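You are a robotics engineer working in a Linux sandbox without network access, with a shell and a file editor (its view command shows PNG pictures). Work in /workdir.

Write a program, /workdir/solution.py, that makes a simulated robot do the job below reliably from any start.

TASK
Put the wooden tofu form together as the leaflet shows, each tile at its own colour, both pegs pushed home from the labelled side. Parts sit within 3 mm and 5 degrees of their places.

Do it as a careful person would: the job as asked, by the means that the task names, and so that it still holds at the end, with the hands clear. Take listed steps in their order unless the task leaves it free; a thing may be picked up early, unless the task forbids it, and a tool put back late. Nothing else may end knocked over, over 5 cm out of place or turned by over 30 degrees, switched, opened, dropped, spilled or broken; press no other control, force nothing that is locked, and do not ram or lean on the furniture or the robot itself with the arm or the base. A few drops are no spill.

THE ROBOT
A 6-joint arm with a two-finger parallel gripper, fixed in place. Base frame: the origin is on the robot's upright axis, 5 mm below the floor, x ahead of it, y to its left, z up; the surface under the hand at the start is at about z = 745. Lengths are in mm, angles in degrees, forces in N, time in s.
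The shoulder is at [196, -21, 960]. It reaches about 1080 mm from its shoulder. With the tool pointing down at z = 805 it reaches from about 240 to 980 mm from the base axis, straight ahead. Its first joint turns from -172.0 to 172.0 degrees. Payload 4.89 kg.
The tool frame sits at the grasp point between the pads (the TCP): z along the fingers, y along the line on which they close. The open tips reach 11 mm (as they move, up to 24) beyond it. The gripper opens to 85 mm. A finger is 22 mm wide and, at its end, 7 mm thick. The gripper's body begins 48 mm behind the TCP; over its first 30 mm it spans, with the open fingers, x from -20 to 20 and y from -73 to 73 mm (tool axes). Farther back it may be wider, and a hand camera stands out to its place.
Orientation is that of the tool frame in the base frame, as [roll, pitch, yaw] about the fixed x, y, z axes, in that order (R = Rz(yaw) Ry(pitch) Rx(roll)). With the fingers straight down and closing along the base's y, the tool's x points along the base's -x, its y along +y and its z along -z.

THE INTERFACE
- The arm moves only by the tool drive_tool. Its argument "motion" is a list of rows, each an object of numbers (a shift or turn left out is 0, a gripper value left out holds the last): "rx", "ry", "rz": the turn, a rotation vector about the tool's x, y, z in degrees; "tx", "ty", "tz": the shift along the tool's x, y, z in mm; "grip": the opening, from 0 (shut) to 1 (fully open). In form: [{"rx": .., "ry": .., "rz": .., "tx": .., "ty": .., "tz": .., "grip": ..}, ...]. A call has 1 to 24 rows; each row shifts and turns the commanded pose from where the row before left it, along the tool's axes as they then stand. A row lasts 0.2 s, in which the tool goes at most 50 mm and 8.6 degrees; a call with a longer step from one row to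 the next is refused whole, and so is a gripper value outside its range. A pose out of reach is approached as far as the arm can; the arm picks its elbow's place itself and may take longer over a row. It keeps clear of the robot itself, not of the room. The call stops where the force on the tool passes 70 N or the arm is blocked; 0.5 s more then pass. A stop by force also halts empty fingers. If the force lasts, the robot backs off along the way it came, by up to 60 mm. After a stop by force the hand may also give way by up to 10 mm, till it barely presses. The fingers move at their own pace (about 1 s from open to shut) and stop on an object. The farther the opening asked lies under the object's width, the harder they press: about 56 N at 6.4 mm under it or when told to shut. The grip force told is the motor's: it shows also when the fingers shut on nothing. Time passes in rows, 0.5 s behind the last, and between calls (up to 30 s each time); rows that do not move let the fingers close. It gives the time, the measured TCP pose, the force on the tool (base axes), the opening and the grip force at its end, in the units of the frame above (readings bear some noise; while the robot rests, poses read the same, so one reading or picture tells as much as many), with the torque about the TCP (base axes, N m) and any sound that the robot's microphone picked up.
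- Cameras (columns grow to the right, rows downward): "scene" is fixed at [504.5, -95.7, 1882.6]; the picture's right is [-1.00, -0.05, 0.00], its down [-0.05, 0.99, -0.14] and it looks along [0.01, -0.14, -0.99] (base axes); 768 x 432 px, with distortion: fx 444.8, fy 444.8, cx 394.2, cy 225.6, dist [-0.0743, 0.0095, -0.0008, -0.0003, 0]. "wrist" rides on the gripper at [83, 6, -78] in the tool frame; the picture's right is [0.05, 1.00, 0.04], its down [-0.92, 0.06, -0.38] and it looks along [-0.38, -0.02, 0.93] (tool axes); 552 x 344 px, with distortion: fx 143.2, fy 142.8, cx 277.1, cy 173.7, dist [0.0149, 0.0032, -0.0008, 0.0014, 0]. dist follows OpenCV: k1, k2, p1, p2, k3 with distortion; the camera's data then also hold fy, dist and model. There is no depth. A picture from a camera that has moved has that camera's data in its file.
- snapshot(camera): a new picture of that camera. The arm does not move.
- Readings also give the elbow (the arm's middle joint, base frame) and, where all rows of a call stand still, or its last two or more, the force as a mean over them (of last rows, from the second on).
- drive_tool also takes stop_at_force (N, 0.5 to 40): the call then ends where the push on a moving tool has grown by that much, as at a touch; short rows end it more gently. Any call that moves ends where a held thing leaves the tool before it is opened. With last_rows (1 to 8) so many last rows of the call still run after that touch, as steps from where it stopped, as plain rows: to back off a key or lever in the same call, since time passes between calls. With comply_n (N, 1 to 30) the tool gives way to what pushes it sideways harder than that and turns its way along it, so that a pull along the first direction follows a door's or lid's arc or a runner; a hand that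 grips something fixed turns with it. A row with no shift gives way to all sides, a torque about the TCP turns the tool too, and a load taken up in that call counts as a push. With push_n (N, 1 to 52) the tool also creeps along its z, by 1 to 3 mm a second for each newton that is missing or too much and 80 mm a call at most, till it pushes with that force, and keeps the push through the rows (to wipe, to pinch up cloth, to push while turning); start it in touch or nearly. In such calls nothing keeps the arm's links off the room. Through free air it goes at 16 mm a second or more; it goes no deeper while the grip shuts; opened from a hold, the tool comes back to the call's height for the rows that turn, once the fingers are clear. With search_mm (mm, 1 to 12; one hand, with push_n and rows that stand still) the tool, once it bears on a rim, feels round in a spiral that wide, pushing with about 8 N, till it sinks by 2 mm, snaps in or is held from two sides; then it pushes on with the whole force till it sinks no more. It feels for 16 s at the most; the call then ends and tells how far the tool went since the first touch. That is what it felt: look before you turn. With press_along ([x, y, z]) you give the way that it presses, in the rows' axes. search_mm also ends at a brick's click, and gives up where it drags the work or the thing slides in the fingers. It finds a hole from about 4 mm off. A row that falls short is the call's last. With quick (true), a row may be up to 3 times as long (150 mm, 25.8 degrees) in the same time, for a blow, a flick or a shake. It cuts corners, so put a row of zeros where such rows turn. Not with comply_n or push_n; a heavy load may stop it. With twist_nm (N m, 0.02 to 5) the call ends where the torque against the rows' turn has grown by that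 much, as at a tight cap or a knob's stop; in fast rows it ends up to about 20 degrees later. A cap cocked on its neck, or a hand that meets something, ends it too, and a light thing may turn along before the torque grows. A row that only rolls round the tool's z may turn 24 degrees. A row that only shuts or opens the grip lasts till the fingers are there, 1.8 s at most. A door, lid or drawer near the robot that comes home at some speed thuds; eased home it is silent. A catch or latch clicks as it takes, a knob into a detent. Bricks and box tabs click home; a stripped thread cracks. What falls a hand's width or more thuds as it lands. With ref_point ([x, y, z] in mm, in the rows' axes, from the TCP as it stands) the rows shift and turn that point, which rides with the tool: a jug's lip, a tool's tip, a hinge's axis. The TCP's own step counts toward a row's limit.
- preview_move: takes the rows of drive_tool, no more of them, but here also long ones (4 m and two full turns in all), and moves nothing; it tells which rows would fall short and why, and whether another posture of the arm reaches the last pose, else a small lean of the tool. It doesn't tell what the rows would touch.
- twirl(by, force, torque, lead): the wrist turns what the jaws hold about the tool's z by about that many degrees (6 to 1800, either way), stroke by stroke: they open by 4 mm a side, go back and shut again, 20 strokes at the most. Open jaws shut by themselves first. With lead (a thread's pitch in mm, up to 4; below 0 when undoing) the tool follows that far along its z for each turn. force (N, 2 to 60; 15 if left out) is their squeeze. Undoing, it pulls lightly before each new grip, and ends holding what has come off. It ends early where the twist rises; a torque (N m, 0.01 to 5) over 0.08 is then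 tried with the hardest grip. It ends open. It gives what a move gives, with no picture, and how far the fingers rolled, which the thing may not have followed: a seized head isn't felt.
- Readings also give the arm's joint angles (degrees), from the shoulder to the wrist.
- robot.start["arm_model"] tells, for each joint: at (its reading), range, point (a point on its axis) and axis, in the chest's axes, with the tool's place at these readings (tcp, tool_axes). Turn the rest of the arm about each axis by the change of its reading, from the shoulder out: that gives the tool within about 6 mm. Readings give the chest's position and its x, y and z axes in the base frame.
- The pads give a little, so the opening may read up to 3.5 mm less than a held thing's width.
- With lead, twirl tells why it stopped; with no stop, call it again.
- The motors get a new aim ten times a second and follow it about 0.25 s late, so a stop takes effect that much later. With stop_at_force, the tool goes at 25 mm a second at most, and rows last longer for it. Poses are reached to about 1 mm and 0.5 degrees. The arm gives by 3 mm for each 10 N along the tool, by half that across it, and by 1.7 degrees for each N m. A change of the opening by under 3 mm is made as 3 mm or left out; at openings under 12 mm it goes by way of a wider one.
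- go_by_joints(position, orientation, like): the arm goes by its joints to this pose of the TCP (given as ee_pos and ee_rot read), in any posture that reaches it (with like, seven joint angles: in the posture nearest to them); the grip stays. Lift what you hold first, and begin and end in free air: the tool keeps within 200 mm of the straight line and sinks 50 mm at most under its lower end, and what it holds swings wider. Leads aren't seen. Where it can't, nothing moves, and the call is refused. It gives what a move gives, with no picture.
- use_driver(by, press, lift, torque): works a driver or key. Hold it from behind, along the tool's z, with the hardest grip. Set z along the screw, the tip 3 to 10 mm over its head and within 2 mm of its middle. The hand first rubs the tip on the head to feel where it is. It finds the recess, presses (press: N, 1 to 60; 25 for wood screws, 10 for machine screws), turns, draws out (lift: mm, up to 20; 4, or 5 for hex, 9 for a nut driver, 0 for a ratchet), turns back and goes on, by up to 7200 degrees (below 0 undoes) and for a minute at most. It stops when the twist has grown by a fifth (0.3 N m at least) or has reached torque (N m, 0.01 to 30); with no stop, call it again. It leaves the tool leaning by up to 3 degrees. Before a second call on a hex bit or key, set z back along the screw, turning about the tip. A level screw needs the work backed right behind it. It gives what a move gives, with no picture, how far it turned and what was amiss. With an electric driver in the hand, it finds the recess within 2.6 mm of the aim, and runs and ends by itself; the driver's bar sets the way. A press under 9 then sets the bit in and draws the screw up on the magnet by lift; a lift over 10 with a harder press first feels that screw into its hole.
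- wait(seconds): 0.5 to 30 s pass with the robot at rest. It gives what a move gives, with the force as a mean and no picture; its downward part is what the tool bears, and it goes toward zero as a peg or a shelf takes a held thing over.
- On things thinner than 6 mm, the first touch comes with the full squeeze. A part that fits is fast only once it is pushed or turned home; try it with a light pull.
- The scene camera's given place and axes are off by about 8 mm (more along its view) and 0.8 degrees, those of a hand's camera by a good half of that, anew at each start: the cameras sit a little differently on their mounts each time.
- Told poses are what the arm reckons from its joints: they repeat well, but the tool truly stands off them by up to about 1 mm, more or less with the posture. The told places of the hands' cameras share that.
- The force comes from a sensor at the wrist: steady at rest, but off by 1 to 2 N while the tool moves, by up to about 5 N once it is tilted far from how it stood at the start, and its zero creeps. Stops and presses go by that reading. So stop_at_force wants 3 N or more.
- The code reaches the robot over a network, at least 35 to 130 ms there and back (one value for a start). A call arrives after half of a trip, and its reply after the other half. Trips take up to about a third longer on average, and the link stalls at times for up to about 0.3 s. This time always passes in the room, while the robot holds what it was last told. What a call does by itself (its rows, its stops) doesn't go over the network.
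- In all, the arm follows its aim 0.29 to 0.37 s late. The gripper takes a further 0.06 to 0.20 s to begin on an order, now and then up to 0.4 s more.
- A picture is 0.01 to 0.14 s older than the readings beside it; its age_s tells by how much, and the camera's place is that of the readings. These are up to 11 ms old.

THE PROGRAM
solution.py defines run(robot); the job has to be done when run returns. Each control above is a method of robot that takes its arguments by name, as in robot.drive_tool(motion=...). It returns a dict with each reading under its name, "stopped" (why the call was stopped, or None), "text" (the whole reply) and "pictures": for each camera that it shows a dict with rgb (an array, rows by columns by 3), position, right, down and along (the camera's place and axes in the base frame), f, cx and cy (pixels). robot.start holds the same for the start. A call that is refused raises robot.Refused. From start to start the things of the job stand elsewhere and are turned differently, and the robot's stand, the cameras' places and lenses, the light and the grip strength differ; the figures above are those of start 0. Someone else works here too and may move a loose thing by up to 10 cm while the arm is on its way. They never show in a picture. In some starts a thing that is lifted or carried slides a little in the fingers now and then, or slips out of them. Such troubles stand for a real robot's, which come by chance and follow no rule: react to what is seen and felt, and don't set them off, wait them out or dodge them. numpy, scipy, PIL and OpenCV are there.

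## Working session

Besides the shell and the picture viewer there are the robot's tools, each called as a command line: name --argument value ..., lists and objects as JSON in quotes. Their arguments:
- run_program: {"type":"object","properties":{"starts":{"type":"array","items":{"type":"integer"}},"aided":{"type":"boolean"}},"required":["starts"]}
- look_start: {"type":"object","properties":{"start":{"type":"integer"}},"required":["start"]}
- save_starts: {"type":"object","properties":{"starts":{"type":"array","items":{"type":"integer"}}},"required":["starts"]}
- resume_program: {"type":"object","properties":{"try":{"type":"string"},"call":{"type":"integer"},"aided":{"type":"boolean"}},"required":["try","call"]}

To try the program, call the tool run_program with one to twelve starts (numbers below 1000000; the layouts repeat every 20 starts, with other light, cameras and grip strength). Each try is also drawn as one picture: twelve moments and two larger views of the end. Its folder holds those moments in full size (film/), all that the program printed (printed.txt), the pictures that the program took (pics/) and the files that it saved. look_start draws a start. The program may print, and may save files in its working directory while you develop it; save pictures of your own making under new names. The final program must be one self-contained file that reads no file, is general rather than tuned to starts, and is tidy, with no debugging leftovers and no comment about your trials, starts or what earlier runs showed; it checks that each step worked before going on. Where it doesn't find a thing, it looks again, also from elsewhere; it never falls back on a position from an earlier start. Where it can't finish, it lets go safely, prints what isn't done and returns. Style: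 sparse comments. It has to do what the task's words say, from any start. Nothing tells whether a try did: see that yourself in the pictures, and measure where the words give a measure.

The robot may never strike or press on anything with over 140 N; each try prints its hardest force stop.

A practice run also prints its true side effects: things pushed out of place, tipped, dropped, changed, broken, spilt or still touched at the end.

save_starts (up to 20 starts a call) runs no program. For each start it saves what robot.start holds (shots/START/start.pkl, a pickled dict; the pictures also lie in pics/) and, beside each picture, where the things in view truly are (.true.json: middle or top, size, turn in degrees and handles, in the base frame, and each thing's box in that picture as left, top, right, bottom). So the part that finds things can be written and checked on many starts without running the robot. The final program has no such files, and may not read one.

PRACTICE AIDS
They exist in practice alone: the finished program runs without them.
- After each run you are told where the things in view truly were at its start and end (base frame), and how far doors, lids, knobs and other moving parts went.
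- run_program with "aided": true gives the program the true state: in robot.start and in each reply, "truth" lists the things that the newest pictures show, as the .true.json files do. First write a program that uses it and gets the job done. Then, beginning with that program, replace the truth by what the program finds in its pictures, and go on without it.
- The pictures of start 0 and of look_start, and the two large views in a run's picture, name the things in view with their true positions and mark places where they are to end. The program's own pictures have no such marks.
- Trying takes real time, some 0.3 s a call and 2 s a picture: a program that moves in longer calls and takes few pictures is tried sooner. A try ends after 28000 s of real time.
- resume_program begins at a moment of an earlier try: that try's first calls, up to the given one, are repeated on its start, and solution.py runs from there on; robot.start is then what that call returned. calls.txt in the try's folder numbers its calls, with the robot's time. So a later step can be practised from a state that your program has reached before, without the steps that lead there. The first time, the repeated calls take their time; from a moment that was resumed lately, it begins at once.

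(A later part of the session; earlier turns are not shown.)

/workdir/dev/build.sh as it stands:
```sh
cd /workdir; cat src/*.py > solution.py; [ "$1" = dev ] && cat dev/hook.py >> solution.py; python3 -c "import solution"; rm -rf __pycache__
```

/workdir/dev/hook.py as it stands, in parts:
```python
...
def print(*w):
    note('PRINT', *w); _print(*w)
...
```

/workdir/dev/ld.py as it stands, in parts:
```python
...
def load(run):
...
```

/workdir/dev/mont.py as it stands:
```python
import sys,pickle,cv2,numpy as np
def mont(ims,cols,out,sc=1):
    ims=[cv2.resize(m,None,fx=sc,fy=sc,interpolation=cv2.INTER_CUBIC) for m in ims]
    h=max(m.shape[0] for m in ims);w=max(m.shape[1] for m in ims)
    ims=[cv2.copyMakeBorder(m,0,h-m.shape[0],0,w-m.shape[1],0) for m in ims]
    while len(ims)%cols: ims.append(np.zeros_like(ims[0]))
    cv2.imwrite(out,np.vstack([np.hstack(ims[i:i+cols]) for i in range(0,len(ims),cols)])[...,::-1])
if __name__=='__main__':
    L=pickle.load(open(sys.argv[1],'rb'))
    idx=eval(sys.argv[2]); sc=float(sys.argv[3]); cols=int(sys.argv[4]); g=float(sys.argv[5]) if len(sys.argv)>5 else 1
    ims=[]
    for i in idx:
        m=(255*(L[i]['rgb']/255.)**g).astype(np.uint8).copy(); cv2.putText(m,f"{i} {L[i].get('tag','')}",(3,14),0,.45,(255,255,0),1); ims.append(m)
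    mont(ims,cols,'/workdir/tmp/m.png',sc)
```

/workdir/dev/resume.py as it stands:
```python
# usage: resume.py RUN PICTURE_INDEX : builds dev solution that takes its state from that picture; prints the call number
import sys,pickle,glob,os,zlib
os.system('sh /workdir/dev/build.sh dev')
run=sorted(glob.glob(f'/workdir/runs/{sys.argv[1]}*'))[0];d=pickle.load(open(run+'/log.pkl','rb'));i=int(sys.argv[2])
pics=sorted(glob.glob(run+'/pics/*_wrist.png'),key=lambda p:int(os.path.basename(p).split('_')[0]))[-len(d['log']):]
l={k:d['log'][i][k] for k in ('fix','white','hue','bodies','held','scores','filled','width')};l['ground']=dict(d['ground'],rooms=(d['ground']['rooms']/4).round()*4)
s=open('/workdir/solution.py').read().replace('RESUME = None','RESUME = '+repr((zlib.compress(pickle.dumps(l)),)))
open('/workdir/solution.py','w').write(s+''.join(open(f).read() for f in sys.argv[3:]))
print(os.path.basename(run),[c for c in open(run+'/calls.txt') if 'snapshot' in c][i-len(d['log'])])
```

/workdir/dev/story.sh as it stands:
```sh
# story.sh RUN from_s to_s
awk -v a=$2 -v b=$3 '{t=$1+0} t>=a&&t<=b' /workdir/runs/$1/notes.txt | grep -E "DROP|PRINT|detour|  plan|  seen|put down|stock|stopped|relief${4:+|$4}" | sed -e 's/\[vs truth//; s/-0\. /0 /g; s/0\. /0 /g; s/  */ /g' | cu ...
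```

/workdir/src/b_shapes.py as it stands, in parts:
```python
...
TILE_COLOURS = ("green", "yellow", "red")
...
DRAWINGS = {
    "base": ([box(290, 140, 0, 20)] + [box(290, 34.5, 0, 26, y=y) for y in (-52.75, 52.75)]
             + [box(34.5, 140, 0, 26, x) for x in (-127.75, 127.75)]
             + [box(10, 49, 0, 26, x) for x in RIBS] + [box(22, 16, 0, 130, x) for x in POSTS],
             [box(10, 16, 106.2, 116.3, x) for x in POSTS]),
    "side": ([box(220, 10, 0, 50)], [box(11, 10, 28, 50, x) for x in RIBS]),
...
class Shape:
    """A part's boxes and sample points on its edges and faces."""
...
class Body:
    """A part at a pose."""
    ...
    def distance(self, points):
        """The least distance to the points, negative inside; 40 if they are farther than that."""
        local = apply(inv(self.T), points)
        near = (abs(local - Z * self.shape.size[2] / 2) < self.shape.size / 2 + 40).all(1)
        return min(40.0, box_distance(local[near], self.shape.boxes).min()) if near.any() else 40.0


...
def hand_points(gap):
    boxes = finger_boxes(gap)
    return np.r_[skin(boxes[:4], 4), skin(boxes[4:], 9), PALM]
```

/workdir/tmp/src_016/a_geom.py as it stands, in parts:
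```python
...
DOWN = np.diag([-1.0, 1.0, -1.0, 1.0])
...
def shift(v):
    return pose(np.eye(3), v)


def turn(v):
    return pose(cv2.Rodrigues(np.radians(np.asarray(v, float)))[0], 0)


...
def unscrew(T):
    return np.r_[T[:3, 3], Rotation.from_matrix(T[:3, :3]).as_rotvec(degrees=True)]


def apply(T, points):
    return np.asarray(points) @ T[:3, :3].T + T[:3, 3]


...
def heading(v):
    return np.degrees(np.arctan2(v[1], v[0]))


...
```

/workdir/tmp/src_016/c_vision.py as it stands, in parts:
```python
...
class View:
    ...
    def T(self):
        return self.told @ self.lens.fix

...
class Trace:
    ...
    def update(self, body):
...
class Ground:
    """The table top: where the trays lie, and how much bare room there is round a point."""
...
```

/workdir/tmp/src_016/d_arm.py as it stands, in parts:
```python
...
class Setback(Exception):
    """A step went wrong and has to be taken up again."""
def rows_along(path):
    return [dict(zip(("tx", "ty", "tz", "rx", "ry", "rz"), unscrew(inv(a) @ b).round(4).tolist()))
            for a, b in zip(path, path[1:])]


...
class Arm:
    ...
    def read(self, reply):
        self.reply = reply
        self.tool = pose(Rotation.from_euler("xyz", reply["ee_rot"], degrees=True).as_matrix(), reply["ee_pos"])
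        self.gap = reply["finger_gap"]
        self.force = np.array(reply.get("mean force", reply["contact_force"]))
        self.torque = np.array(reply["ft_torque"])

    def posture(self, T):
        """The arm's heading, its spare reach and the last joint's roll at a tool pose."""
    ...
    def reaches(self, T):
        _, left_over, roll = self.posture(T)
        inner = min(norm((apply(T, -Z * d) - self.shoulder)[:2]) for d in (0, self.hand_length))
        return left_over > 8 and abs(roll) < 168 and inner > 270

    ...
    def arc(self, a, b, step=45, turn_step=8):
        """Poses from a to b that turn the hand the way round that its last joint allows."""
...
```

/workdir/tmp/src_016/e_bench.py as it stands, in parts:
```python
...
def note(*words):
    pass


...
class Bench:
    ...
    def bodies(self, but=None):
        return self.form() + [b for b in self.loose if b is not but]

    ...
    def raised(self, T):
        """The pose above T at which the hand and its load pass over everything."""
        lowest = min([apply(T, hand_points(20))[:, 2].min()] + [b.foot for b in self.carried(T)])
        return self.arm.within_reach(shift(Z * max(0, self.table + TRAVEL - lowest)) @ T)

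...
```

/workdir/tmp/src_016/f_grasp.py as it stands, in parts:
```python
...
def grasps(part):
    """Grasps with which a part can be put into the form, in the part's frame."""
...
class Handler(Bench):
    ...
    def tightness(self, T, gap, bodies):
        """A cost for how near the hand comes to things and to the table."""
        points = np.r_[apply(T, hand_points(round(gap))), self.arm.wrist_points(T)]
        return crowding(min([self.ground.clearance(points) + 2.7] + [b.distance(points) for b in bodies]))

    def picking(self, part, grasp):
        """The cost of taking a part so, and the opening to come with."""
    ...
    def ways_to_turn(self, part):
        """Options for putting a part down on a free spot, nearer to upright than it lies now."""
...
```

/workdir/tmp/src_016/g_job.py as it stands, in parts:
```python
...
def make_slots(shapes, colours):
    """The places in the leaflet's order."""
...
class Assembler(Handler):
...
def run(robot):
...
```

```bash
cd /workdir && grep -c "preview refused" runs/01[67]_*/notes.txt | tr '\n' ' '; echo; awk '{t=$1+0} t>=333&&t<=340' runs/017_start16/notes.txt | cut -c1-100 | uniq -c | head -20; awk '{t=$1+0} t>=532&&t<=560' runs/017_start8/notes.txt | cut -c1-100 | uniq -c | head; sh dev/story.sh 017_start11 100 9999 | head -30
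```

```text
runs/016_start10/notes.txt:0 runs/016_start12/notes.txt:0 runs/016_start13/notes.txt:0 runs/016_start17/notes.txt:0 runs/016_start18/notes.txt:0 runs/016_start19/notes.txt:177 runs/016_start2/notes.txt:0 runs/016_start3/notes.txt:0 runs/016_start5/notes.txt:0 runs/016_start7/notes.txt:336 runs/017_start0/notes.txt:0 runs/017_start1/notes.txt:0 runs/017_start11/notes.txt:14293 runs/017_start14/notes.txt:0 runs/017_start15/notes.txt:0 runs/017_start16/notes.txt:0 runs/017_start4/notes.txt:0 runs/017_start6/notes.txt:0 runs/017_start8/notes.txt:0 runs/017_start9/notes.txt:0 
      1 333s p50   seen 0.99 [0. 1. 0.] 0.00 1.08 [vs truth [-0.36 0.26 0.57] y0.6 t0/90]
      1 333s p50   detour 8.00 64.01 [ -0. 9.95 4.63 63.73 63.73 -72.67] [(8.0), (8.0)] [0. 1. 0.] [ 657.11 
      1 532s p77   seen 0.99 [-1. -0. 0.] 0.00 0.68 [vs truth [ 0.31 -0.21 0.4 ] y-29.4 t0/90]
      1 532s p77   detour 8.01 61.46 [-10.38 0. 4.26 0. 82.5 0. ] [(8.0), (8.0)] [-1. 0. 0.] [ 418.79 -663.4
      1 545s p78   pre-grasp 1.00 [vs truth [ 0.35 -0.17 0.33] y42.4 t0/90]
      1 549s p78   at grasp [ 0.28 -0.07 -0.33 -0.01 0.2 -0.04]
      1 552s p78   gap 45.60 45.46 79.70 [ 0.35 -0.38 -0.2 ]
      1 557s p79   held 0.16 0.77 0.77 [-0.13 0.01 0. 0. 0. ]
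115s p25 DROP 11 17 2.12
120s p25 PRINT mould side: it slipped out of the fingers
133s p29 stock True side 0.91 [0 1. 0.] [-0.74 -0.16 -0.69] y-0.2 t6/90]
144s p31 seen 0.99 [0 0 1.] 0.01 8.23 [-0.76 -0.42 -0.32] y-0.3 t0/0]
144s p31 plan 0.01 25.73 [ 0 0 53.49] 0.00
215s p38 seen 0.90 [0 1. 0.] 6.04 0.20 [-0.85 -0.12 -0.44] y-0.2 t6/90]
215s p38 detour 8.61 64.64 [ 0 16.43 24.32 90 0 0 ] [(6.0), (0.0)] [0 1. 0.] [ 130.46 -716.87 735.56]
256s p40 put down 0.06 [0 1. -0.] 0.28 [-0.5 0.1 0.3]
269s p42 seen 0.93 [0 1. 0.] 0.01 0.60 [ 0.33 0.38 -0.4 ] y-0.2 t0/90]
269s p42 detour 8.63 64.64 [ 0 16.43 24.32 90 0 0 ] [(0.0), (0.0)] [0 1. 0.] [ 130.46 -716.87 735.56]
306s p44 put down 0.47 [0 1. -0.] 0.02 [ 0.2 -0.1 0.4]
319s p46 seen 0.96 [0 1. 0.] 0.00 0.29 [-0.31 -0.17 -0.72] y-0.2 t0/90]
319s p46 detour 8.77 64.64 [ 0 16.43 24.32 90 0 0 ] [(0.0), (0.0)] [0 1. 0.] [ 130.46 -716.87 735.56]
356s p48 put down 0.37 [0 1. -0.] 0.02 [-0.1 0.2 0.6]
369s p50 seen 0.94 [0 1. 0.] 0.01 0.58 [ 0.21 -0.17 -0.41] y-0.3 t0/90]
369s p50 detour 8.64 64.64 [ 0 16.43 24.32 90 0 0 ] [(0.0), (0.0)] [0 1. 0.] [ 130.46 -716.87 735.56]
406s p52 put down 0.33 [0 1. 0.] 0.11 [-0.1 0 0 ]
419s p54 seen 0.96 [0 1. 0.] 0.00 0.12 [ 0.12 -0.33 -0.89] y-0.2 t0/90]
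419s p54 detour 8.88 64.64 [ 0 16.43 24.32 90 0 0 ] [(0.0), (0.0)] [0 1. 0.] [ 130.46 -716.87 735.56]
456s p56 put down -0.00 [0 1. -0.] 0.16 [-0.3 0.2 0.7]
468s p58 seen 0.96 [0 1. -0.] 0.00 0.09 [-0.52 -0.19 -0.92] y-0.1 t0/90]
468s p58 detour 8.90 64.64 [ 0 16.43 24.32 90 0 0 ] [(0.0), (0.0)] [0 1. 0.] [ 130.46 -716.87 735.56]
505s p60 put down 0.25 [0 1. 0.] 0.01 [ 0.1 -0.4 0.6]
518s p62 seen 0.97 [0 1. -0.] 0.01 -0.01 [-0.32 -0.56 -1. ] y-0.5 t0/90]
518s p62 detour 8.97 64.64 [ 0 16.43 24.32 90 0 0 ] [(0.0), (0.0)] [0 1. 0.] [ 130.46 -716.87 735.56]
555s p64 put down 0.23 [0 1. -0.] 0.02 [0.2 0 3.9]
568s p66 seen 0.96 [0 1. 0.] 0.00 0.23 [ 0.2 0.17 -0.78] y-0.5 t0/90]
568s p66 detour 8.80 64.64 [ 0 16.43 24.32 90 0 0 ] [(0.0), (0.0)] [0 1. 0.] [ 130.46 -716.87 735.56]
605s p68 put down 0.22 [0 1. 0.] 0.15 [ 0.2 0 -0.4]
618s p70 seen 0.96 [0 1. 0.] 0.01 0.37 [ 0.52 -0.13 -0.62] y0.5 t0/90]
```

```bash
cd /workdir; cat > dev/off.py <<'E'
exec(open('/workdir/dev/ld.py').read().split("if __name__")[0])
class Fake:
    class Refused(Exception): pass
    def preview_move(s,**k): return {'text':''}
def offline(run,i):
    r=Fake();r.start=pickle.load(open(f"/workdir/shots/{int(run.split('start')[1])%40}/start.pkl",'rb'))
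    self=Assembler(r);d=pickle.load(open(f'/workdir/runs/{run}/log.pkl','rb'));l=d['log'][i]
    L=self.arm.lens;L.fix,L.white,L.hue=l['fix'],l['white'],l['hue'];sc=l['bodies'][0][3]
    self.shapes={k:Shape(k,sc) for k in DRAWINGS}
    B=[Body(self.shapes[k],T,c) for k,c,T,_ in l['bodies']]
    self.base=B[0];self.table=self.base.foot;self.slots=make_slots(self.shapes,TILE_COLOURS)
    for s,f in zip(self.slots,l['filled']): s.filled=f
    self.loose=B[1+sum(l['filled']):]
    for b,s in zip(self.loose,l['scores']): b.score=s
    self.ground=Ground.__new__(Ground);vars(self.ground).update(d['ground']);self.arm.aim=self.arm.tool=l['tool']
    return self
E
cat > tmp/a.py <<'E'
exec(open('dev/off.py').read())
j=offline('017_start16',50);part=[b for b in j.loose if b.colour=='green'][0]
o=[x for x in j.ways_to_turn(part) if x[2][2,2]>.9];print(len(o))
seen=set()
for c,g,goal in sorted(o,key=lambda x:x[0]):
    if id(g) in seen: continue
    seen.add(id(g));T=part.T@g.T;U=goal@g.T
    if len(seen)<14: print(round(c,1),unscrew(g.T),j.picking(part,g),j.arm.reaches(U),np.round(j.arm.posture(T)),round(j.tightness(U,g.width+5,j.bodies(part)),1), [(b.kind,b.colour,round(b.distance(apply(T,hand_points(64))))) for b in j.bodies() if b.distance(apply(T,hand_points(64)))<4])
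ims=[]
for r in ('017_start16','017_start8','017_start11','016_start7','016_start18','017_start15'):
    j=offline(r,24);g=j.ground
    m=np.stack([g.rooms.clip(0,127)*2,(g.rooms>0)*80,(g.heights>j.table+2)*255],-1).astype(np.uint8)
    for b in j.bodies():
        for x,y in ((apply(b.T,b.shape.skin)[:,:2]-g.origin)/g.cell).astype(int): m[y,x]=255
    cv2.circle(m,tuple(((j.arm.shoulder[:2]-g.origin)/g.cell).astype(int).tolist()),10,(0,255,0),-1)
    import json
    for t in json.load(open(glob.glob(f"shots/{r.split('start')[1]}/pics/*scene.true.json")[0])):
        if 'leaflet' in t['name']:
            print(t['size'],t.get('tilt'));P=apply(shift(t['centre'])@turn(Z*t['yaw']),np.array([[1,1,0],[1,-1,0],[-1,-1,0],[-1,1,0]])*t['size']/2)
            cv2.polylines(m,[((P[:,:2]-g.origin)/g.cell).astype(np.int32)],True,(255,255,0),2)
    ims.append(cv2.resize(m,(400,400),interpolation=cv2.INTER_AREA))
mont(ims,3,'tmp/o.png',1)
E
python3 tmp/a.py; grep -B3 -m1 "preview refused" runs/016_start7/notes.txt runs/016_start19/notes.txt | cut -c1-150
```

```text
744
3.4 [   0.      7.1    25.06  100.84 -100.84   41.77] (inf, 0) False [ -49.  -95. -175.] 20.2 []
3.4 [   0.     -4.78   25.06  100.84 -100.84   41.77] (inf, 0) False [ -49.  -95. -175.] 34.7 []
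3.4 [   0.     18.98   25.06  100.84 -100.84   41.77] (inf, 0) False [ -49.  -96. -175.] 77.7 []
3.4 [  0.     9.53  23.97  95.85 -95.85  47.27] (inf, 0) False [ -49.  -63. -174.] 760.1 []
3.4 [  0.    -2.35  23.97  95.85 -95.85  47.27] (inf, 0) False [ -49.  -62. -174.] 762.2 []
3.4 [  0.    21.41  23.97  95.85 -95.85  47.27] (inf, 0) False [ -49.  -64. -174.] 480.8 []
3.4 [   0.      7.81   20.82  100.84 -100.84   41.77] (inf, 0) False [ -49.  -91. -175.] 25.1 []
3.4 [   0.     -4.07   20.82  100.84 -100.84   41.77] (inf, 0) False [ -49.  -91. -175.] 47.4 []
3.4 [   0.     19.68   20.82  100.84 -100.84   41.77] (inf, 0) False [ -49.  -92. -175.] 80.1 []
3.4 [  0.     9.68  19.67  95.85 -95.85  47.27] (inf, 0) False [ -49.  -58. -174.] 816.9 []
3.4 [  0.    -2.2   19.67  95.85 -95.85  47.27] (inf, 0) False [ -49.  -58. -174.] 819.2 []
3.4 [  0.    21.56  19.67  95.85 -95.85  47.27] (inf, 0) False [ -49.  -59. -174.] 526.3 []
3.5 [ -0.     4.54  25.82 105.7  105.7  -35.88] (inf, 0) True [ -49. -126.    5.] 38.3 []
runs/016_start7/notes.txt-208s p36   merits [2.01 1.92]
runs/016_start7/notes.txt-208s p36   inspect 0.96 [-0.52 0.4 0.12 -0.01 0.13 -0.06] [vs truth [ 0.35 -0.23 1.16] y-0.3 t0/0]
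runs/016_start7/notes.txt-208s p36 green tile
runs/016_start7/notes.txt:208s p36   preview refused 2.22
--
runs/016_start19/notes.txt-226s p37   inspect 0.91 [ 0.31 0.72 0.43 0.54 -0.2 -0.09] [vs truth [-0.44 0.23 0.72] y-0.4 t1/0]
runs/016_start19/notes.txt-226s p37 green tile
runs/016_start19/notes.txt-232s p39   seen 1.00 [-0. 0. 1.] 0.00 -0.78 [vs truth [-0.55 0.77 -1.33] y0.5 t0/0]
runs/016_start19/notes.txt:232s p39   preview refused 2.38Traceback (most recent call last):
  File "/workdir/tmp/a.py", line 18, in <module>
    if 'leaflet' in t['name']:
                    ~^^^^^^^^
TypeError: string indices must be integers, not 'str'
```

View /workdir/tmp/o.png

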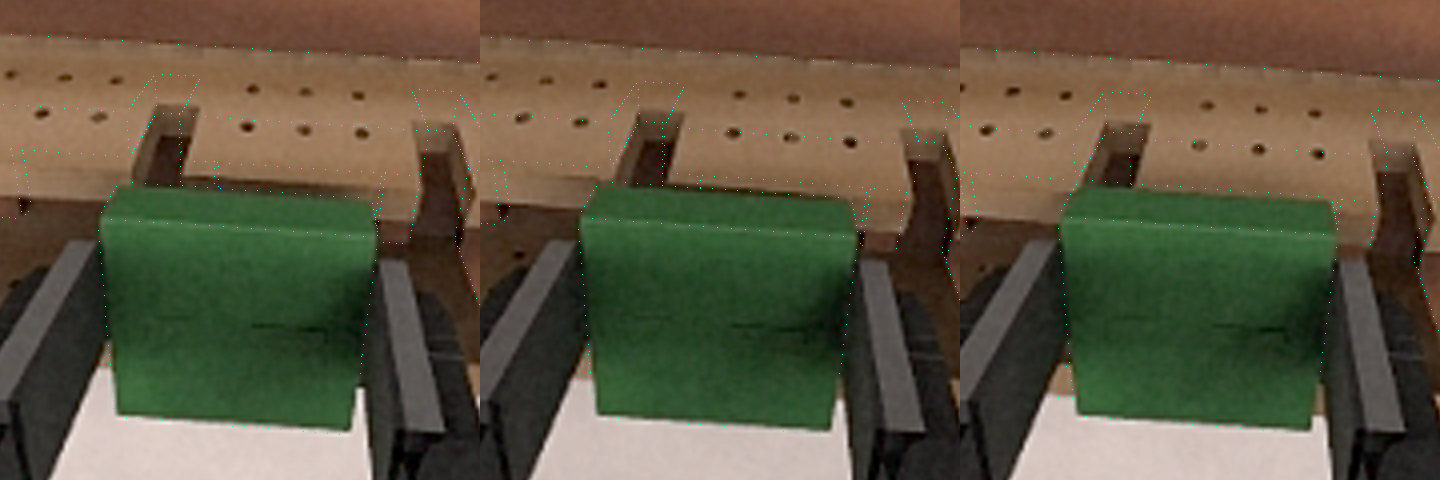

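```bash
cd /workdir && python3 - <<'E'
s=open('tmp/a.py').read()
s="exec(open('dev/off.py').read())\n"+s[s.index('ims=[]'):]
s=s.replace('''json.load(open(glob.glob(f"shots/{r.split('start')[1]}/pics/*scene.true.json")[0]))''','''[t for l in pickle.load(open(f'runs/{r}/log.pkl','rb'))['log'] for t in l['truth'] if 'leaflet' in t['name']][:1]''')
open('tmp/a.py','w').write(s)
E
python3 tmp/a.py; for s in 7 19; do grep -A400 -m1 "preview refused" runs/016_start$s/notes.txt | sed 's/refused.*/refused/' | uniq -c | head -8 | cut -c1-150; done;  grep "preview refused" runs/017_start11/notes.txt | sed 's/refused.*/refused/' | uniq -c | head -3
```

```text
     72 208s p36   preview refused
      1 218s p38   seen 0.98 [ 0. -0. 1.] 13.10 -0.80 [vs truth [ 0.32 -0.33 2.78] y1.2 t13/9]
    264 218s p38   preview refused
      1 218s p38   detour 1.50 67.17 [ 4.13 0. 21.74 -178.46 -0. 23.49] [(11.0), (15.0)] [0. 0. 1.] [ -17. -735.89 740.11]
      1 244s p39   pre-grasp 0.99 [vs truth [ 0.56 -0.51 0.71] y0.4 t9/9]
      1 249s p39   at grasp [-0.61 0.97 -0.86 -0.15 -0.11 0.09]
      1 251s p39   gap 52.00 51.17 93.30 [-3.08 -2.58 4.5 ]
      1 259s p40   held 0.16 0.76 0.76 [-0.48 -0.23 -0. 0. -0.13]
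    177 232s p39   preview refused
      1 232s p39   detour 2.10 65.26 [ -0. -6.15 25.36 -123.4 123.4 8.09] [(8.0), (7.0)] [0. 0. 1.] [ 369.36 -737.77 744.35]
      1 260s p40   pre-grasp 0.98 [vs truth [-0.24 0.86 -0.7 ] y0.4 t0/0]
      1 265s p40   at grasp [ 0.89 0.7 0.15 -0.24 0.2 -0.28]
      1 267s p40   gap 49.20 49.26 72.80 [0.38 0.48 1.09]
      1 275s p41   held 0.16 0.81 0.81 [-0.29 0.21 0. 0. 0.08]
      1 287s p41   put down 0.06 [-0. 0. 1.] 0.23 [0.6 0. 0.3]
      1 291s p41 green tile
     86 760s p83   preview refused
   4764 774s p85   preview refused
   4764 1279s p87   preview refusedTraceback (most recent call last):
  File "/workdir/tmp/a.py", line 4, in <module>
    j=offline(r,24);g=j.ground
  File "<string>", line 8, in offline
IndexError: list index out of range
```

View /workdir/tmp/o.png

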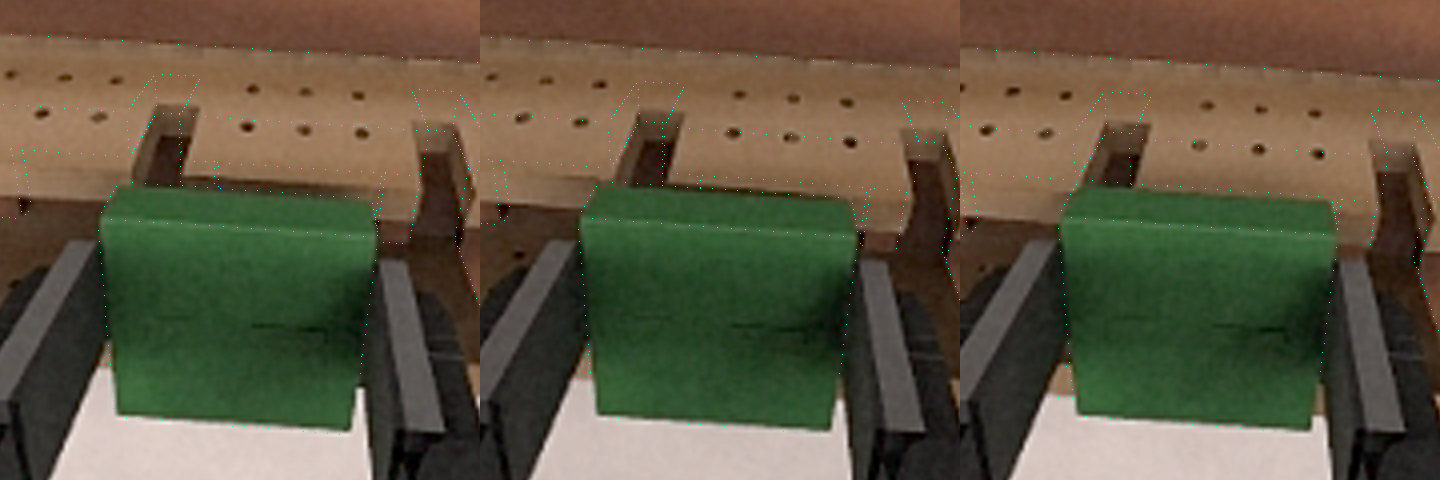

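```bash
cd /workdir && sed -i 's/offline(r,24)/offline(r,45)/' tmp/a.py && python3 tmp/a.py; awk '{t=$1+0} t>=660' runs/017_start11/notes.txt | sed 's/refused.*/refused/' | uniq -c | head -32 | cut -c1-170
```

```text
      1 668s p74   seen 0.92 [-0. 1. 0.] 0.01 0.40 [vs truth [ 0.53 0.09 -0.6 ] y0.5 t0/90]
      1 668s p74   detour 8.70 64.64 [ 0. 16.43 24.32 90. 0. 0. ] [(0.0), (0.0)] [0. 1. 0.] [ 130.46 -716.87 735.56]
      1 681s p75   pre-grasp 0.95 [vs truth [ 0.41 0.07 -0.4 ] y0.5 t0/90]
      1 686s p75   at grasp [ 0.21 0.11 0.53 -0.1 0.12 -0.13]
      1 688s p75   gap 48.80 48.64 54.60 [0.32 0.36 0.37]
      1 690s p75 stopped: stopped in row 5: the held thing left the tool; the commanded pose is now the measured one
      1 691s p75 PRINT mould side: it slipped out of the fingers
      1 691s p75 mould side
      1 705s p79 stock True side 0.95 [0. 1. 0.] [vs truth [-0.03 -0.1 -0.43] y-0.5 t0/90]
      1 712s p81   seen 0.95 [-0. 1. 0.] 0.01 0.29 [vs truth [-0.04 -0.24 -0.71] y-0.6 t0/90]
      1 712s p81   detour 9.00 51.17 [ -0. 19.93 42.52 95.85 95.85 -47.27] [(37.0), (53.0)] [0. 0. 1.] [ 154.57 -713.68 730.51]
      1 730s p82   pre-grasp 1.00 [vs truth [-0.01 -0.21 -0.4 ] y-0.5 t0/90]
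      1 734s p82   at grasp [ 0.7 -0.64 -0.56 0.01 0.1 -0.03]
      1 736s p82   gap 47.50 47.67 54.50 [-2.02 -0.2 0.92]
      1 745s p83   held 0.11 0.38 0.78 [ 1.71 0.23 2.71 -0.09 -0.02]
      1 756s p83   put down 7.43 [ 0. -0. 1.] 0.40 [ 0.9 -2. 2.4]
      1 760s p83 mould side
     86 760s p83   preview refused
      1 774s p85   seen 0.98 [ 0. -0. 1.] 2.28 0.35 [vs truth [ 0.09 0.95 -0.02] y0.0 t2/2]
   4678 774s p85   preview refused
      1 774s p85 PRINT mould side: there is no room to take it
      1 774s p85 mould side
     86 774s p85   preview refused
      1 1279s p87   seen 0.99 [ 0. -0. 1.] 2.25 0.30 [vs truth [ 0.14 0.94 -0.09] y0.0 t2/2]
   4678 1279s p87   preview refused
      1 1279s p87 PRINT mould side: there is no room to take it
      1 1279s p87 mould side
     86 1279s p87   preview refused
      1 1782s p89   seen 0.98 [ 0. -0. 1.] 2.24 0.31 [vs truth [ 0.15 0.88 -0.1 ] y0.0 t2/2]
   4679 1782s p89   preview refused
      1 1782s p89 PRINT mould side: there is no room to take it
      1 1782s p89 PRINT FAILED mould sideTraceback (most recent call last):
  File "/workdir/tmp/a.py", line 4, in <module>
    j=offline(r,45);g=j.ground
  File "<string>", line 8, in offline
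IndexError: list index out of range
```

View /workdir/tmp/o.png

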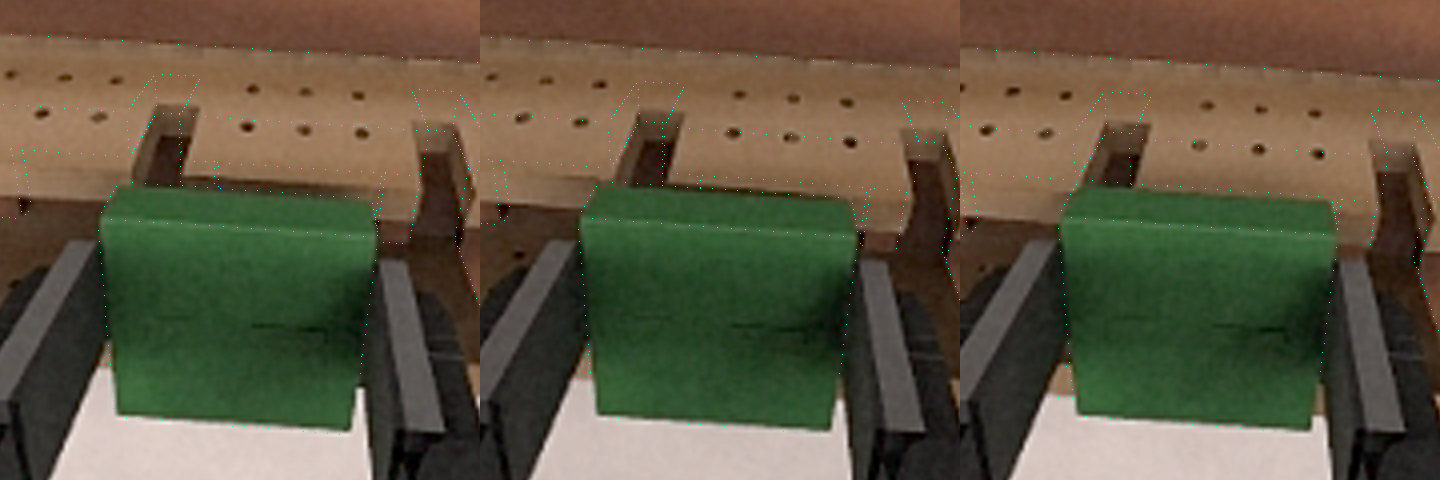

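```bash
cd /workdir && grep -E "^[0-9]+s p[0-9]+ (base|calib|stock b)" runs/01[67]_*/notes.txt | awk -F: '{c[$1]++; l[$1]=l[$1] "\n" $2} END{for(k in c) if(c[k]>3) print k l[k]}' | cut -c1-150; cat > tmp/x.py <<'E'

def _extra(self):
    arm=self.arm
    print(arm.reply['text'][:500])
    part=[b for b in self.loose if b.kind=='side'][0]
    g=[g for g in grasps(part) if arm.reaches(part.T@g.T)][0]
    T=part.T@g.T;here=self.raised(arm.aim)
    print(arm.robot.preview_move(motion=rows_along([arm.aim,here,*arm.arc(here,self.raised(T),400,70),T]))['text'][:700])
    raise Setback('x')
E
python3 dev/resume.py 017_start11 85 tmp/x.py
```

```text
runs/017_start15/notes.txt
14s p4 base -10.33 0.60 2.62
68s p22 calibrated 0.19 0 278.06 763.10 [ 1.92 0.21 -3.17 0.04 -0.24 -0.13] -16.24
82s p27 base -16.24 0.60 2.54
135s p45 calibrated 0.94 4 279.28 748.56 [ 1.38 1.01 -6.23 -0.26 0.21 -0.33] -16.61
135s p45 stock ba94 si97 si95 cr94 cr93 cr89 cr89 bl97 bl99 bl99 pe100 pe100 ti98 ti91 ti93
017_start11 451 774.4 s snapshot
```

View /workdir/runs/017_start11/film.png

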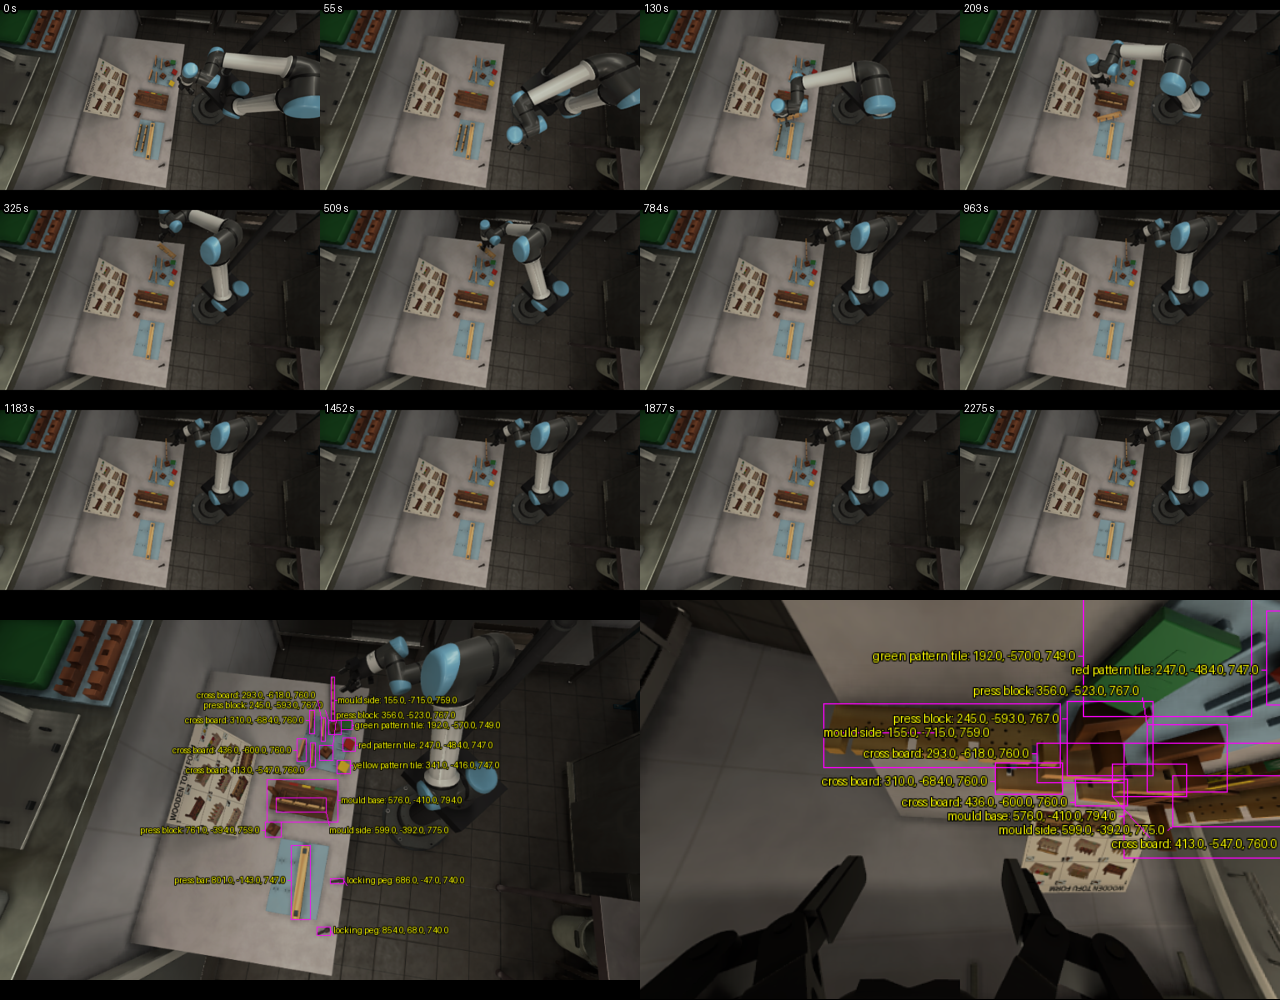

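```bash
cd /workdir && cat > tmp/x.py <<'E'

def _extra(self):
    arm=self.arm
    note(arm.reply['joint angles'],arm.reply['ee_pos'],arm.reply['ee_rot'],arm.posture(arm.tool))
    part=[b for b in self.loose if b.kind=='side'][0]
    g=[g for g in grasps(part) if arm.reaches(part.T@g.T)][0]
    T=part.T@g.T;here=self.raised(arm.aim)
    note(arm.robot.preview_move(motion=rows_along([arm.aim,here,*arm.arc(here,self.raised(T),400,70),T]))['text'])
    P=self.raised(shift(self.base.centre)@turn(Z*heading(self.base.centre-arm.shoulder))@DOWN)
    try:
        r=arm.robot.go_by_joints(position=(P[:3,3]+Z*60).tolist(),orientation=Rotation.from_matrix(P[:3,:3]).as_euler('xyz',degrees=True).tolist(),like=[-50,-5.6,0,113,107.5,89.9,0])
        note(r['text'])
    except arm.robot.Refused as e: note('refused',e)
    raise Setback('x')
Assembler.withdraw=lambda s:0
E
python3 dev/resume.py 017_start11 85 tmp/x.py; python3 -c "
import pickle
s=pickle.load(open('shots/11/start.pkl','rb'));print(s['joint angles'],s['arm_model']['range'],s['arm_model']['at'],s['ee_pos'])"; sed -i 's/offline(r,45)/offline(r,47)/' tmp/a.py && python3 tmp/a.py
```

```text
017_start11 451 774.4 s snapshot

[-60.9, -14.2, 0.0, 123.7, 109.4, 90.0, -60.8] [[-170.0, 170.0], [-95.0, 112.0], [0.0, 0.0], [2.0, 164.0], [-66.0, 273.0], [-170.0, 170.0], [-175.0, 175.0]] [-60.86, -14.23, 0.0, 123.71, 109.44, 89.98, -60.79] [354.9, -253.4, 999.3]
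[420.0, 193.0, 265.0] 0
```

resume_program --try "017_start11" --call 451 --aided true

```text
start 11: the program ran to its end; ended at 777 s after 2 calls; force stops 0; side effects: none; picture: runs/018_start11/film.png
truly, at the start (base frame, mm): mould base middle [576.0, -410.0, 794.0], turned -51.0 degrees; mould side middle [857.0, -224.0, 763.0], turned 41.0 degrees; mould side middle [825.0, -187.0, 763.0], turned 41.0 degrees; green pattern tile middle [192.0, -570.0, 749.0], turned -50.0 degrees; press block middle [756.0, -389.0, 759.0], turned -157.0 degrees; yellow pattern tile middle [341.0, -416.0, 747.0], turned -64.0 degrees; press block middle [356.0, -523.0, 767.0], turned -78.0 degrees; red pattern tile middle [247.0, -484.0, 747.0], turned 117.0 degrees; press block middle [245.0, -593.0, 767.0], turned 68.0 degrees; cross board middle [436.0, -600.0, 760.0], turned 36.0 degrees; cross board middle [413.0, -547.0, 760.0], turned 48.0 degrees; cross board middle [310.0, -684.0, 760.0], turned 47.0 degrees; cross board middle [293.0, -618.0, 760.0], turned 47.0 degrees; press bar middle [801.0, -143.0, 747.0], turned 44.0 degrees; locking peg middle [854.0, 68.0, 740.0], turned -107.0 degrees; locking peg middle [686.0, -47.0, 740.0], turned -122.0 degrees
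truly, at the end (base frame, mm): mould base middle [576.0, -410.0, 794.0], turned -51.0 degrees; mould side middle [599.0, -392.0, 775.0], turned -51.0 degrees; mould side middle [155.0, -715.0, 759.0], turned -128.0 degrees; green pattern tile middle [192.0, -570.0, 749.0], turned -50.0 degrees; press block middle [761.0, -394.0, 759.0], turned -160.0 degrees; yellow pattern tile middle [341.0, -416.0, 747.0], turned -64.0 degrees; press block middle [356.0, -523.0, 767.0], turned -78.0 degrees; red pattern tile middle [247.0, -484.0, 747.0], turned 117.0 degrees; press block middle [245.0, -593.0, 767.0], turned 68.0 degrees; cross board middle [436.0, -600.0, 760.0], turned 36.0 degrees; cross board middle [413.0, -547.0, 760.0], turned 48.0 degrees; cross board middle [310.0, -684.0, 760.0], turned 47.0 degrees; cross board middle [293.0, -618.0, 760.0], turned 47.0 degrees; press bar middle [801.0, -143.0, 747.0], turned 44.0 degrees; locking peg middle [854.0, 68.0, 740.0], turned -107.0 degrees; locking peg middle [686.0, -47.0, 740.0], turned -122.0 degrees
Stopped: x
Not in place: mould side, green tile, red tile, yellow tile, cross board, cross board, cross board, cross board, press block, press block, press block, press bar, locking peg, locking peg
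filled 1 real 2 cpu 1
```

```bash
cd /workdir && cat runs/018_start11/notes.txt | cut -c1-900
```

```text
774s p-1 [-112.7, 33.3, 0.0, 110.2, 162.0, 40.1, -66.6] [119.1, -686.5, 883.9] [-179.8, 52.3, 142.7] ((-112.66682178399681), (348.5671683089465), (66.66096190053709))
774s p-1 would fall short: row 1, 2 (row 1: the arm would meet the robot's body; short by 48.0 mm and 0.0 degrees; another posture of the arm reaches the last pose)
774s p-1 clock: 777.0 ee_pos: [576.3, -409.7, 974.1] ee_rot: [-180.0, -0.1, 141.6] contact_force: [0.4, 0.0, -0.4] ft_torque: [0.01, 0.05, 0.02] finger_gap: 85.1 finger_force: 0.1 joint angles: [-50.2, 24.5, 0.0, 84.9, 109.3, 90.1, -11.7] elbow: [178.2, -130.8, 1347.1] chest position: [0.2, 0.2, 960.1] chest axes: [[1.0, 0.0002, 0.0], [-0.0002, 1.0, 0.0], [0.0, 0.0, 1.0]]
774s p-1 PRINT Stopped: x
774s p-1 PRINT Not in place: mould side, green tile, red tile, yellow tile, cross board, cross board, cross board, cross board, press block, press block, press block, press bar, locking peg, locking peg
```

View /workdir/tmp/o.png

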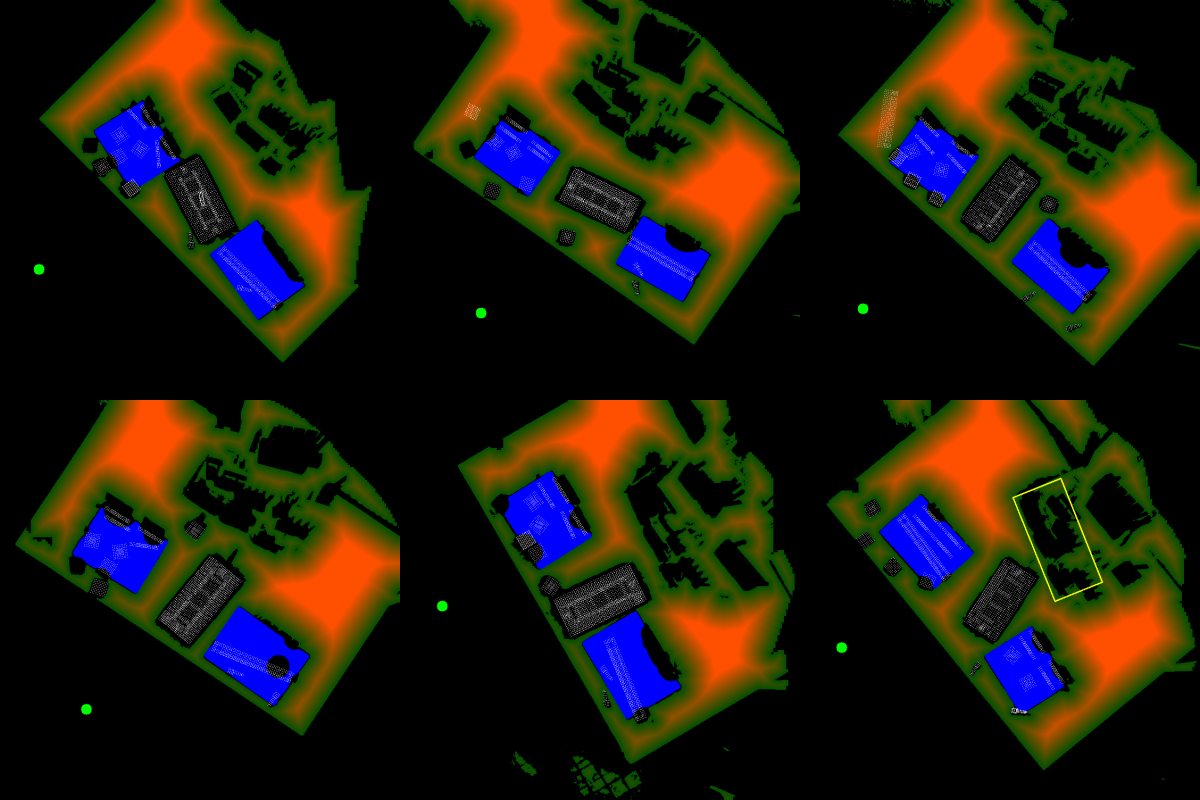

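```bash
cd /workdir; W=140 sh dev/story.sh 017_start4 200 1000 | grep -v relief | head -42; echo ==16; W=140 sh dev/story.sh 017_start16 975 1500 "at grasp|  gap" | head -24
```

```text
218s p38 seen 0.99 [0 0 1.] 0.00 0.92 [0.38 0.5 0.68] y0.7 t0/0]
218s p38 plan 2.05 63.00 [ 0 0 22.67] 0.00
245s p40 DROP 19 21 21.83
250s p40 PRINT green tile: it slipped out of the fingers
263s p44 stock False tile 0.97 [ 0 0 1.] [-0.04 -0.27 0.12] y0.1 t11/11]
269s p46 seen 0.96 [0 0 1.] 13.32 18.14 [ 0.28 -0.4 1.04] y-0.2 t13/11]
269s p46 detour 27.66 54.00 [ 0 -4.65 25.84 -105.7 105.7 35.88] [(42.0), (38.0)] [0 0 1.] [ 437.76 -296.11 748.94]
315s p47 PRINT green tile: it is no longer where it was
325s p49 seen 0.97 [ 0 0 1.] 10.04 19.73 [-0.38 -0.14 0.96] y0.5 t10/11]
325s p49 plan 29.62 63.00 [ 7.75 0 22.67] 0.00
370s p49 PRINT green tile: the hand met something on its way down
377s p51 seen 0.97 [ 0 0 1.] 11.39 18.64 [ 0.53 -0.34 0.58] y0.8 t11/11]
377s p51 PRINT green tile: there is no room to take it
412s p53 seen 0.98 [0 0 1.] 11.70 18.93 [ 0.87 -0.63 0.91] y-0.1 t12/11]
412s p53 detour 29.34 63.00 [ 11.63 0 22.53 0 180 0 ] [(12.0), (0.0)] [0 0 1.] [ 437.76 -296.11 748.94]
451s p53 PRINT green tile: the hand met something on its way down
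458s p55 seen 0.99 [0 0 1.] 11.62 19.33 [ 0.59 -0.41 0.82] y-0.1 t12/11]
458s p55 plan 24.86 63.00 [ 7.75 0 25.57] 0.00
502s p56 PRINT green tile: the fingers met something beside it
509s p58 seen 0.97 [ 0 0 1.] 11.42 19.83 [ 0.41 -0.8 1.16] y-1.0 t11/11]
509s p58 detour 25.44 63.00 [ 22.5 0 23.26 -179.61 0 11.77] [(4.0), (7.0)] [0 0 1.] [ 437.76 -296.11 749.15]
558s p59 PRINT green tile: the fingers met something beside it
565s p61 seen 0.91 [ 0 0 1.] 9.96 19.41 [0 0.31 0.77] y0.0 t10/11]
565s p61 detour 26.15 54.00 [ -3.25 -5.61 25.2 -117.85 119.21 -2.6 ] [(21.0), (12.0)] [0 0 1.] [ 437.76 -296.11 752.23]
635s p63 put down 5.30 [0 0 1.] 0.21 [0.8 0.1 0.7]
648s p65 seen 0.98 [0 0 1.] 0.00 0.93 [-0.36 -0.37 0.68] y0.0 t0/0]
648s p65 plan 2.05 63.00 [ 0 0 22.67] 0.00
729s p73 seen 1.00 [ 0 0 1.] 0.00 -0.14 [-0.42 -0.54 -0.38] y0.1 t0/0]
729s p73 plan 2.07 63.00 [ 0 0 22.67] 0.00
764s p75 DROP 27 29 0.00
768s p75 PRINT red tile: it slipped out of the fingers
780s p79 stock True tile 0.78 [0 0 1.] [ 0.67 -0.68 -0.46] y0.4 t9/10]
787s p81 seen 0.75 [0 0 1.] 9.85 18.55 [ 0.65 -0.8 0.41] y0.8 t10/10]
787s p81 plan 4.63 54.00 [ 0 0 25.57] 0.00
875s p89 seen 0.88 [ 0 0 1.] 0.00 14.94 [-0.27 -0.5 -0.31] y-0.4 t0/0]
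875s p89 plan 1.32 63.00 [ 0 0 25.57] 0.00
902s p91 DROP 11 16 -15.63
907s p91 PRINT yellow tile: it slipped out of the fingers
920s p95 stock False tile 0.99 [0 0 1.] [ 0.2 -0.23 -0.82] y-0.5 t0/0]
925s p97 seen 0.96 [ 0 0 1.] 0.00 -0.38 [ 0.3 -0.24 -0.62] y-0.4 t0/0]
925s p97 plan 1.32 63.00 [ 0 0 25.57] 0.00
994s p105 seen 0.97 [0 0 1.] 0.00 7.33 [-0.1 -0.19 -0.4 ] y-0.3 t0/0]
==16
978s p106 seen 0.86 [0 0 1.] 11.11 19.24 [0.05 0.27 0.22] y0.1 t11/10]
978s p106 detour 27.72 64.01 [ 6.01 0 25.43 179.61 0 11.77] [(4.0), (7.0)] [0 0 1.] [ 504.59 -228.67 742.49]
1015s p106 PRINT red tile: the hand met something on its way down
1021s p108 seen 0.85 [0 0 1.] 10.32 18.78 [-0.02 0.11 0 ] y-0.9 t10/10]
1021s p108 detour 28.37 64.01 [-24.89 0 21.65 0 165. 0 ] [(5.0), (15.0)] [0 0 1.] [ 504.59 -228.67 745.01]
1065s p108 PRINT red tile: the hand met something on its way down
1072s p110 seen 0.94 [0 0 1.] 9.54 18.95 [ 0.07 -0.44 -0.51] y0.3 t10/10]
1072s p110 detour 25.58 64.01 [-14.04 0 22.34 0 172.5 0 ] [(2.0), (7.0)] [0 0 1.] [ 504.59 -228.67 743.45]
1111s p110 PRINT red tile: the hand met something on its way down
1118s p112 seen 0.95 [0 0 1.] 9.91 18.78 [ 0.05 -0.46 -0.73] y0.2 t10/10]
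1118s p112 detour 25.69 64.01 [-14.04 0 22.34 0 172.5 0 ] [(2.0), (7.0)] [0 0 1.] [ 504.59 -228.67 743.45]
1156s p112 PRINT red tile: the hand met something on its way down
1163s p114 seen 0.91 [0 0 1.] 9.87 18.42 [ 0.02 -0.37 -0.86] y0.5 t10/10]
1163s p114 detour 25.98 64.01 [ 0.76 0 26.32 0 157.5 0 ] [(13.0), (23.0)] [0 0 1.] [ 504.59 -228.67 742.49]
1202s p114 PRINT red tile: the hand met something on its way down
1209s p116 seen 0.93 [0 0 1.] 9.93 19.01 [ 0.1 -0.43 -0.5 ] y0.2 t10/10]
1209s p116 detour 25.42 64.01 [-14.04 0 22.34 0 172.5 0 ] [(2.0), (7.0)] [0 0 1.] [ 504.59 -228.67 743.45]
1248s p116 PRINT red tile: the hand met something on its way down
1254s p118 seen 0.89 [0 0 1.] 10.01 18.53 [-0.1 -0.44 -0.84] y0.2 t10/10]
1254s p118 detour 27.24 64.01 [-14.04 0 22.34 0 172.5 0 ] [(3.0), (7.0)] [0 0 1.] [ 504.59 -228.67 743.45]
1293s p118 PRINT red tile: the hand met something on its way down
1300s p120 seen 0.87 [0 0 1.] 9.69 19.08 [-0.17 -0.41 -0.5 ] y0.0 t10/10]
1300s p120 detour 27.41 64.01 [ 6.01 0 25.43 0 172.5 0 ] [(2.0), (7.0)] [0 0 1.] [ 504.59 -228.67 742.49]
1339s p120 PRINT red tile: the hand met something on its way down
```

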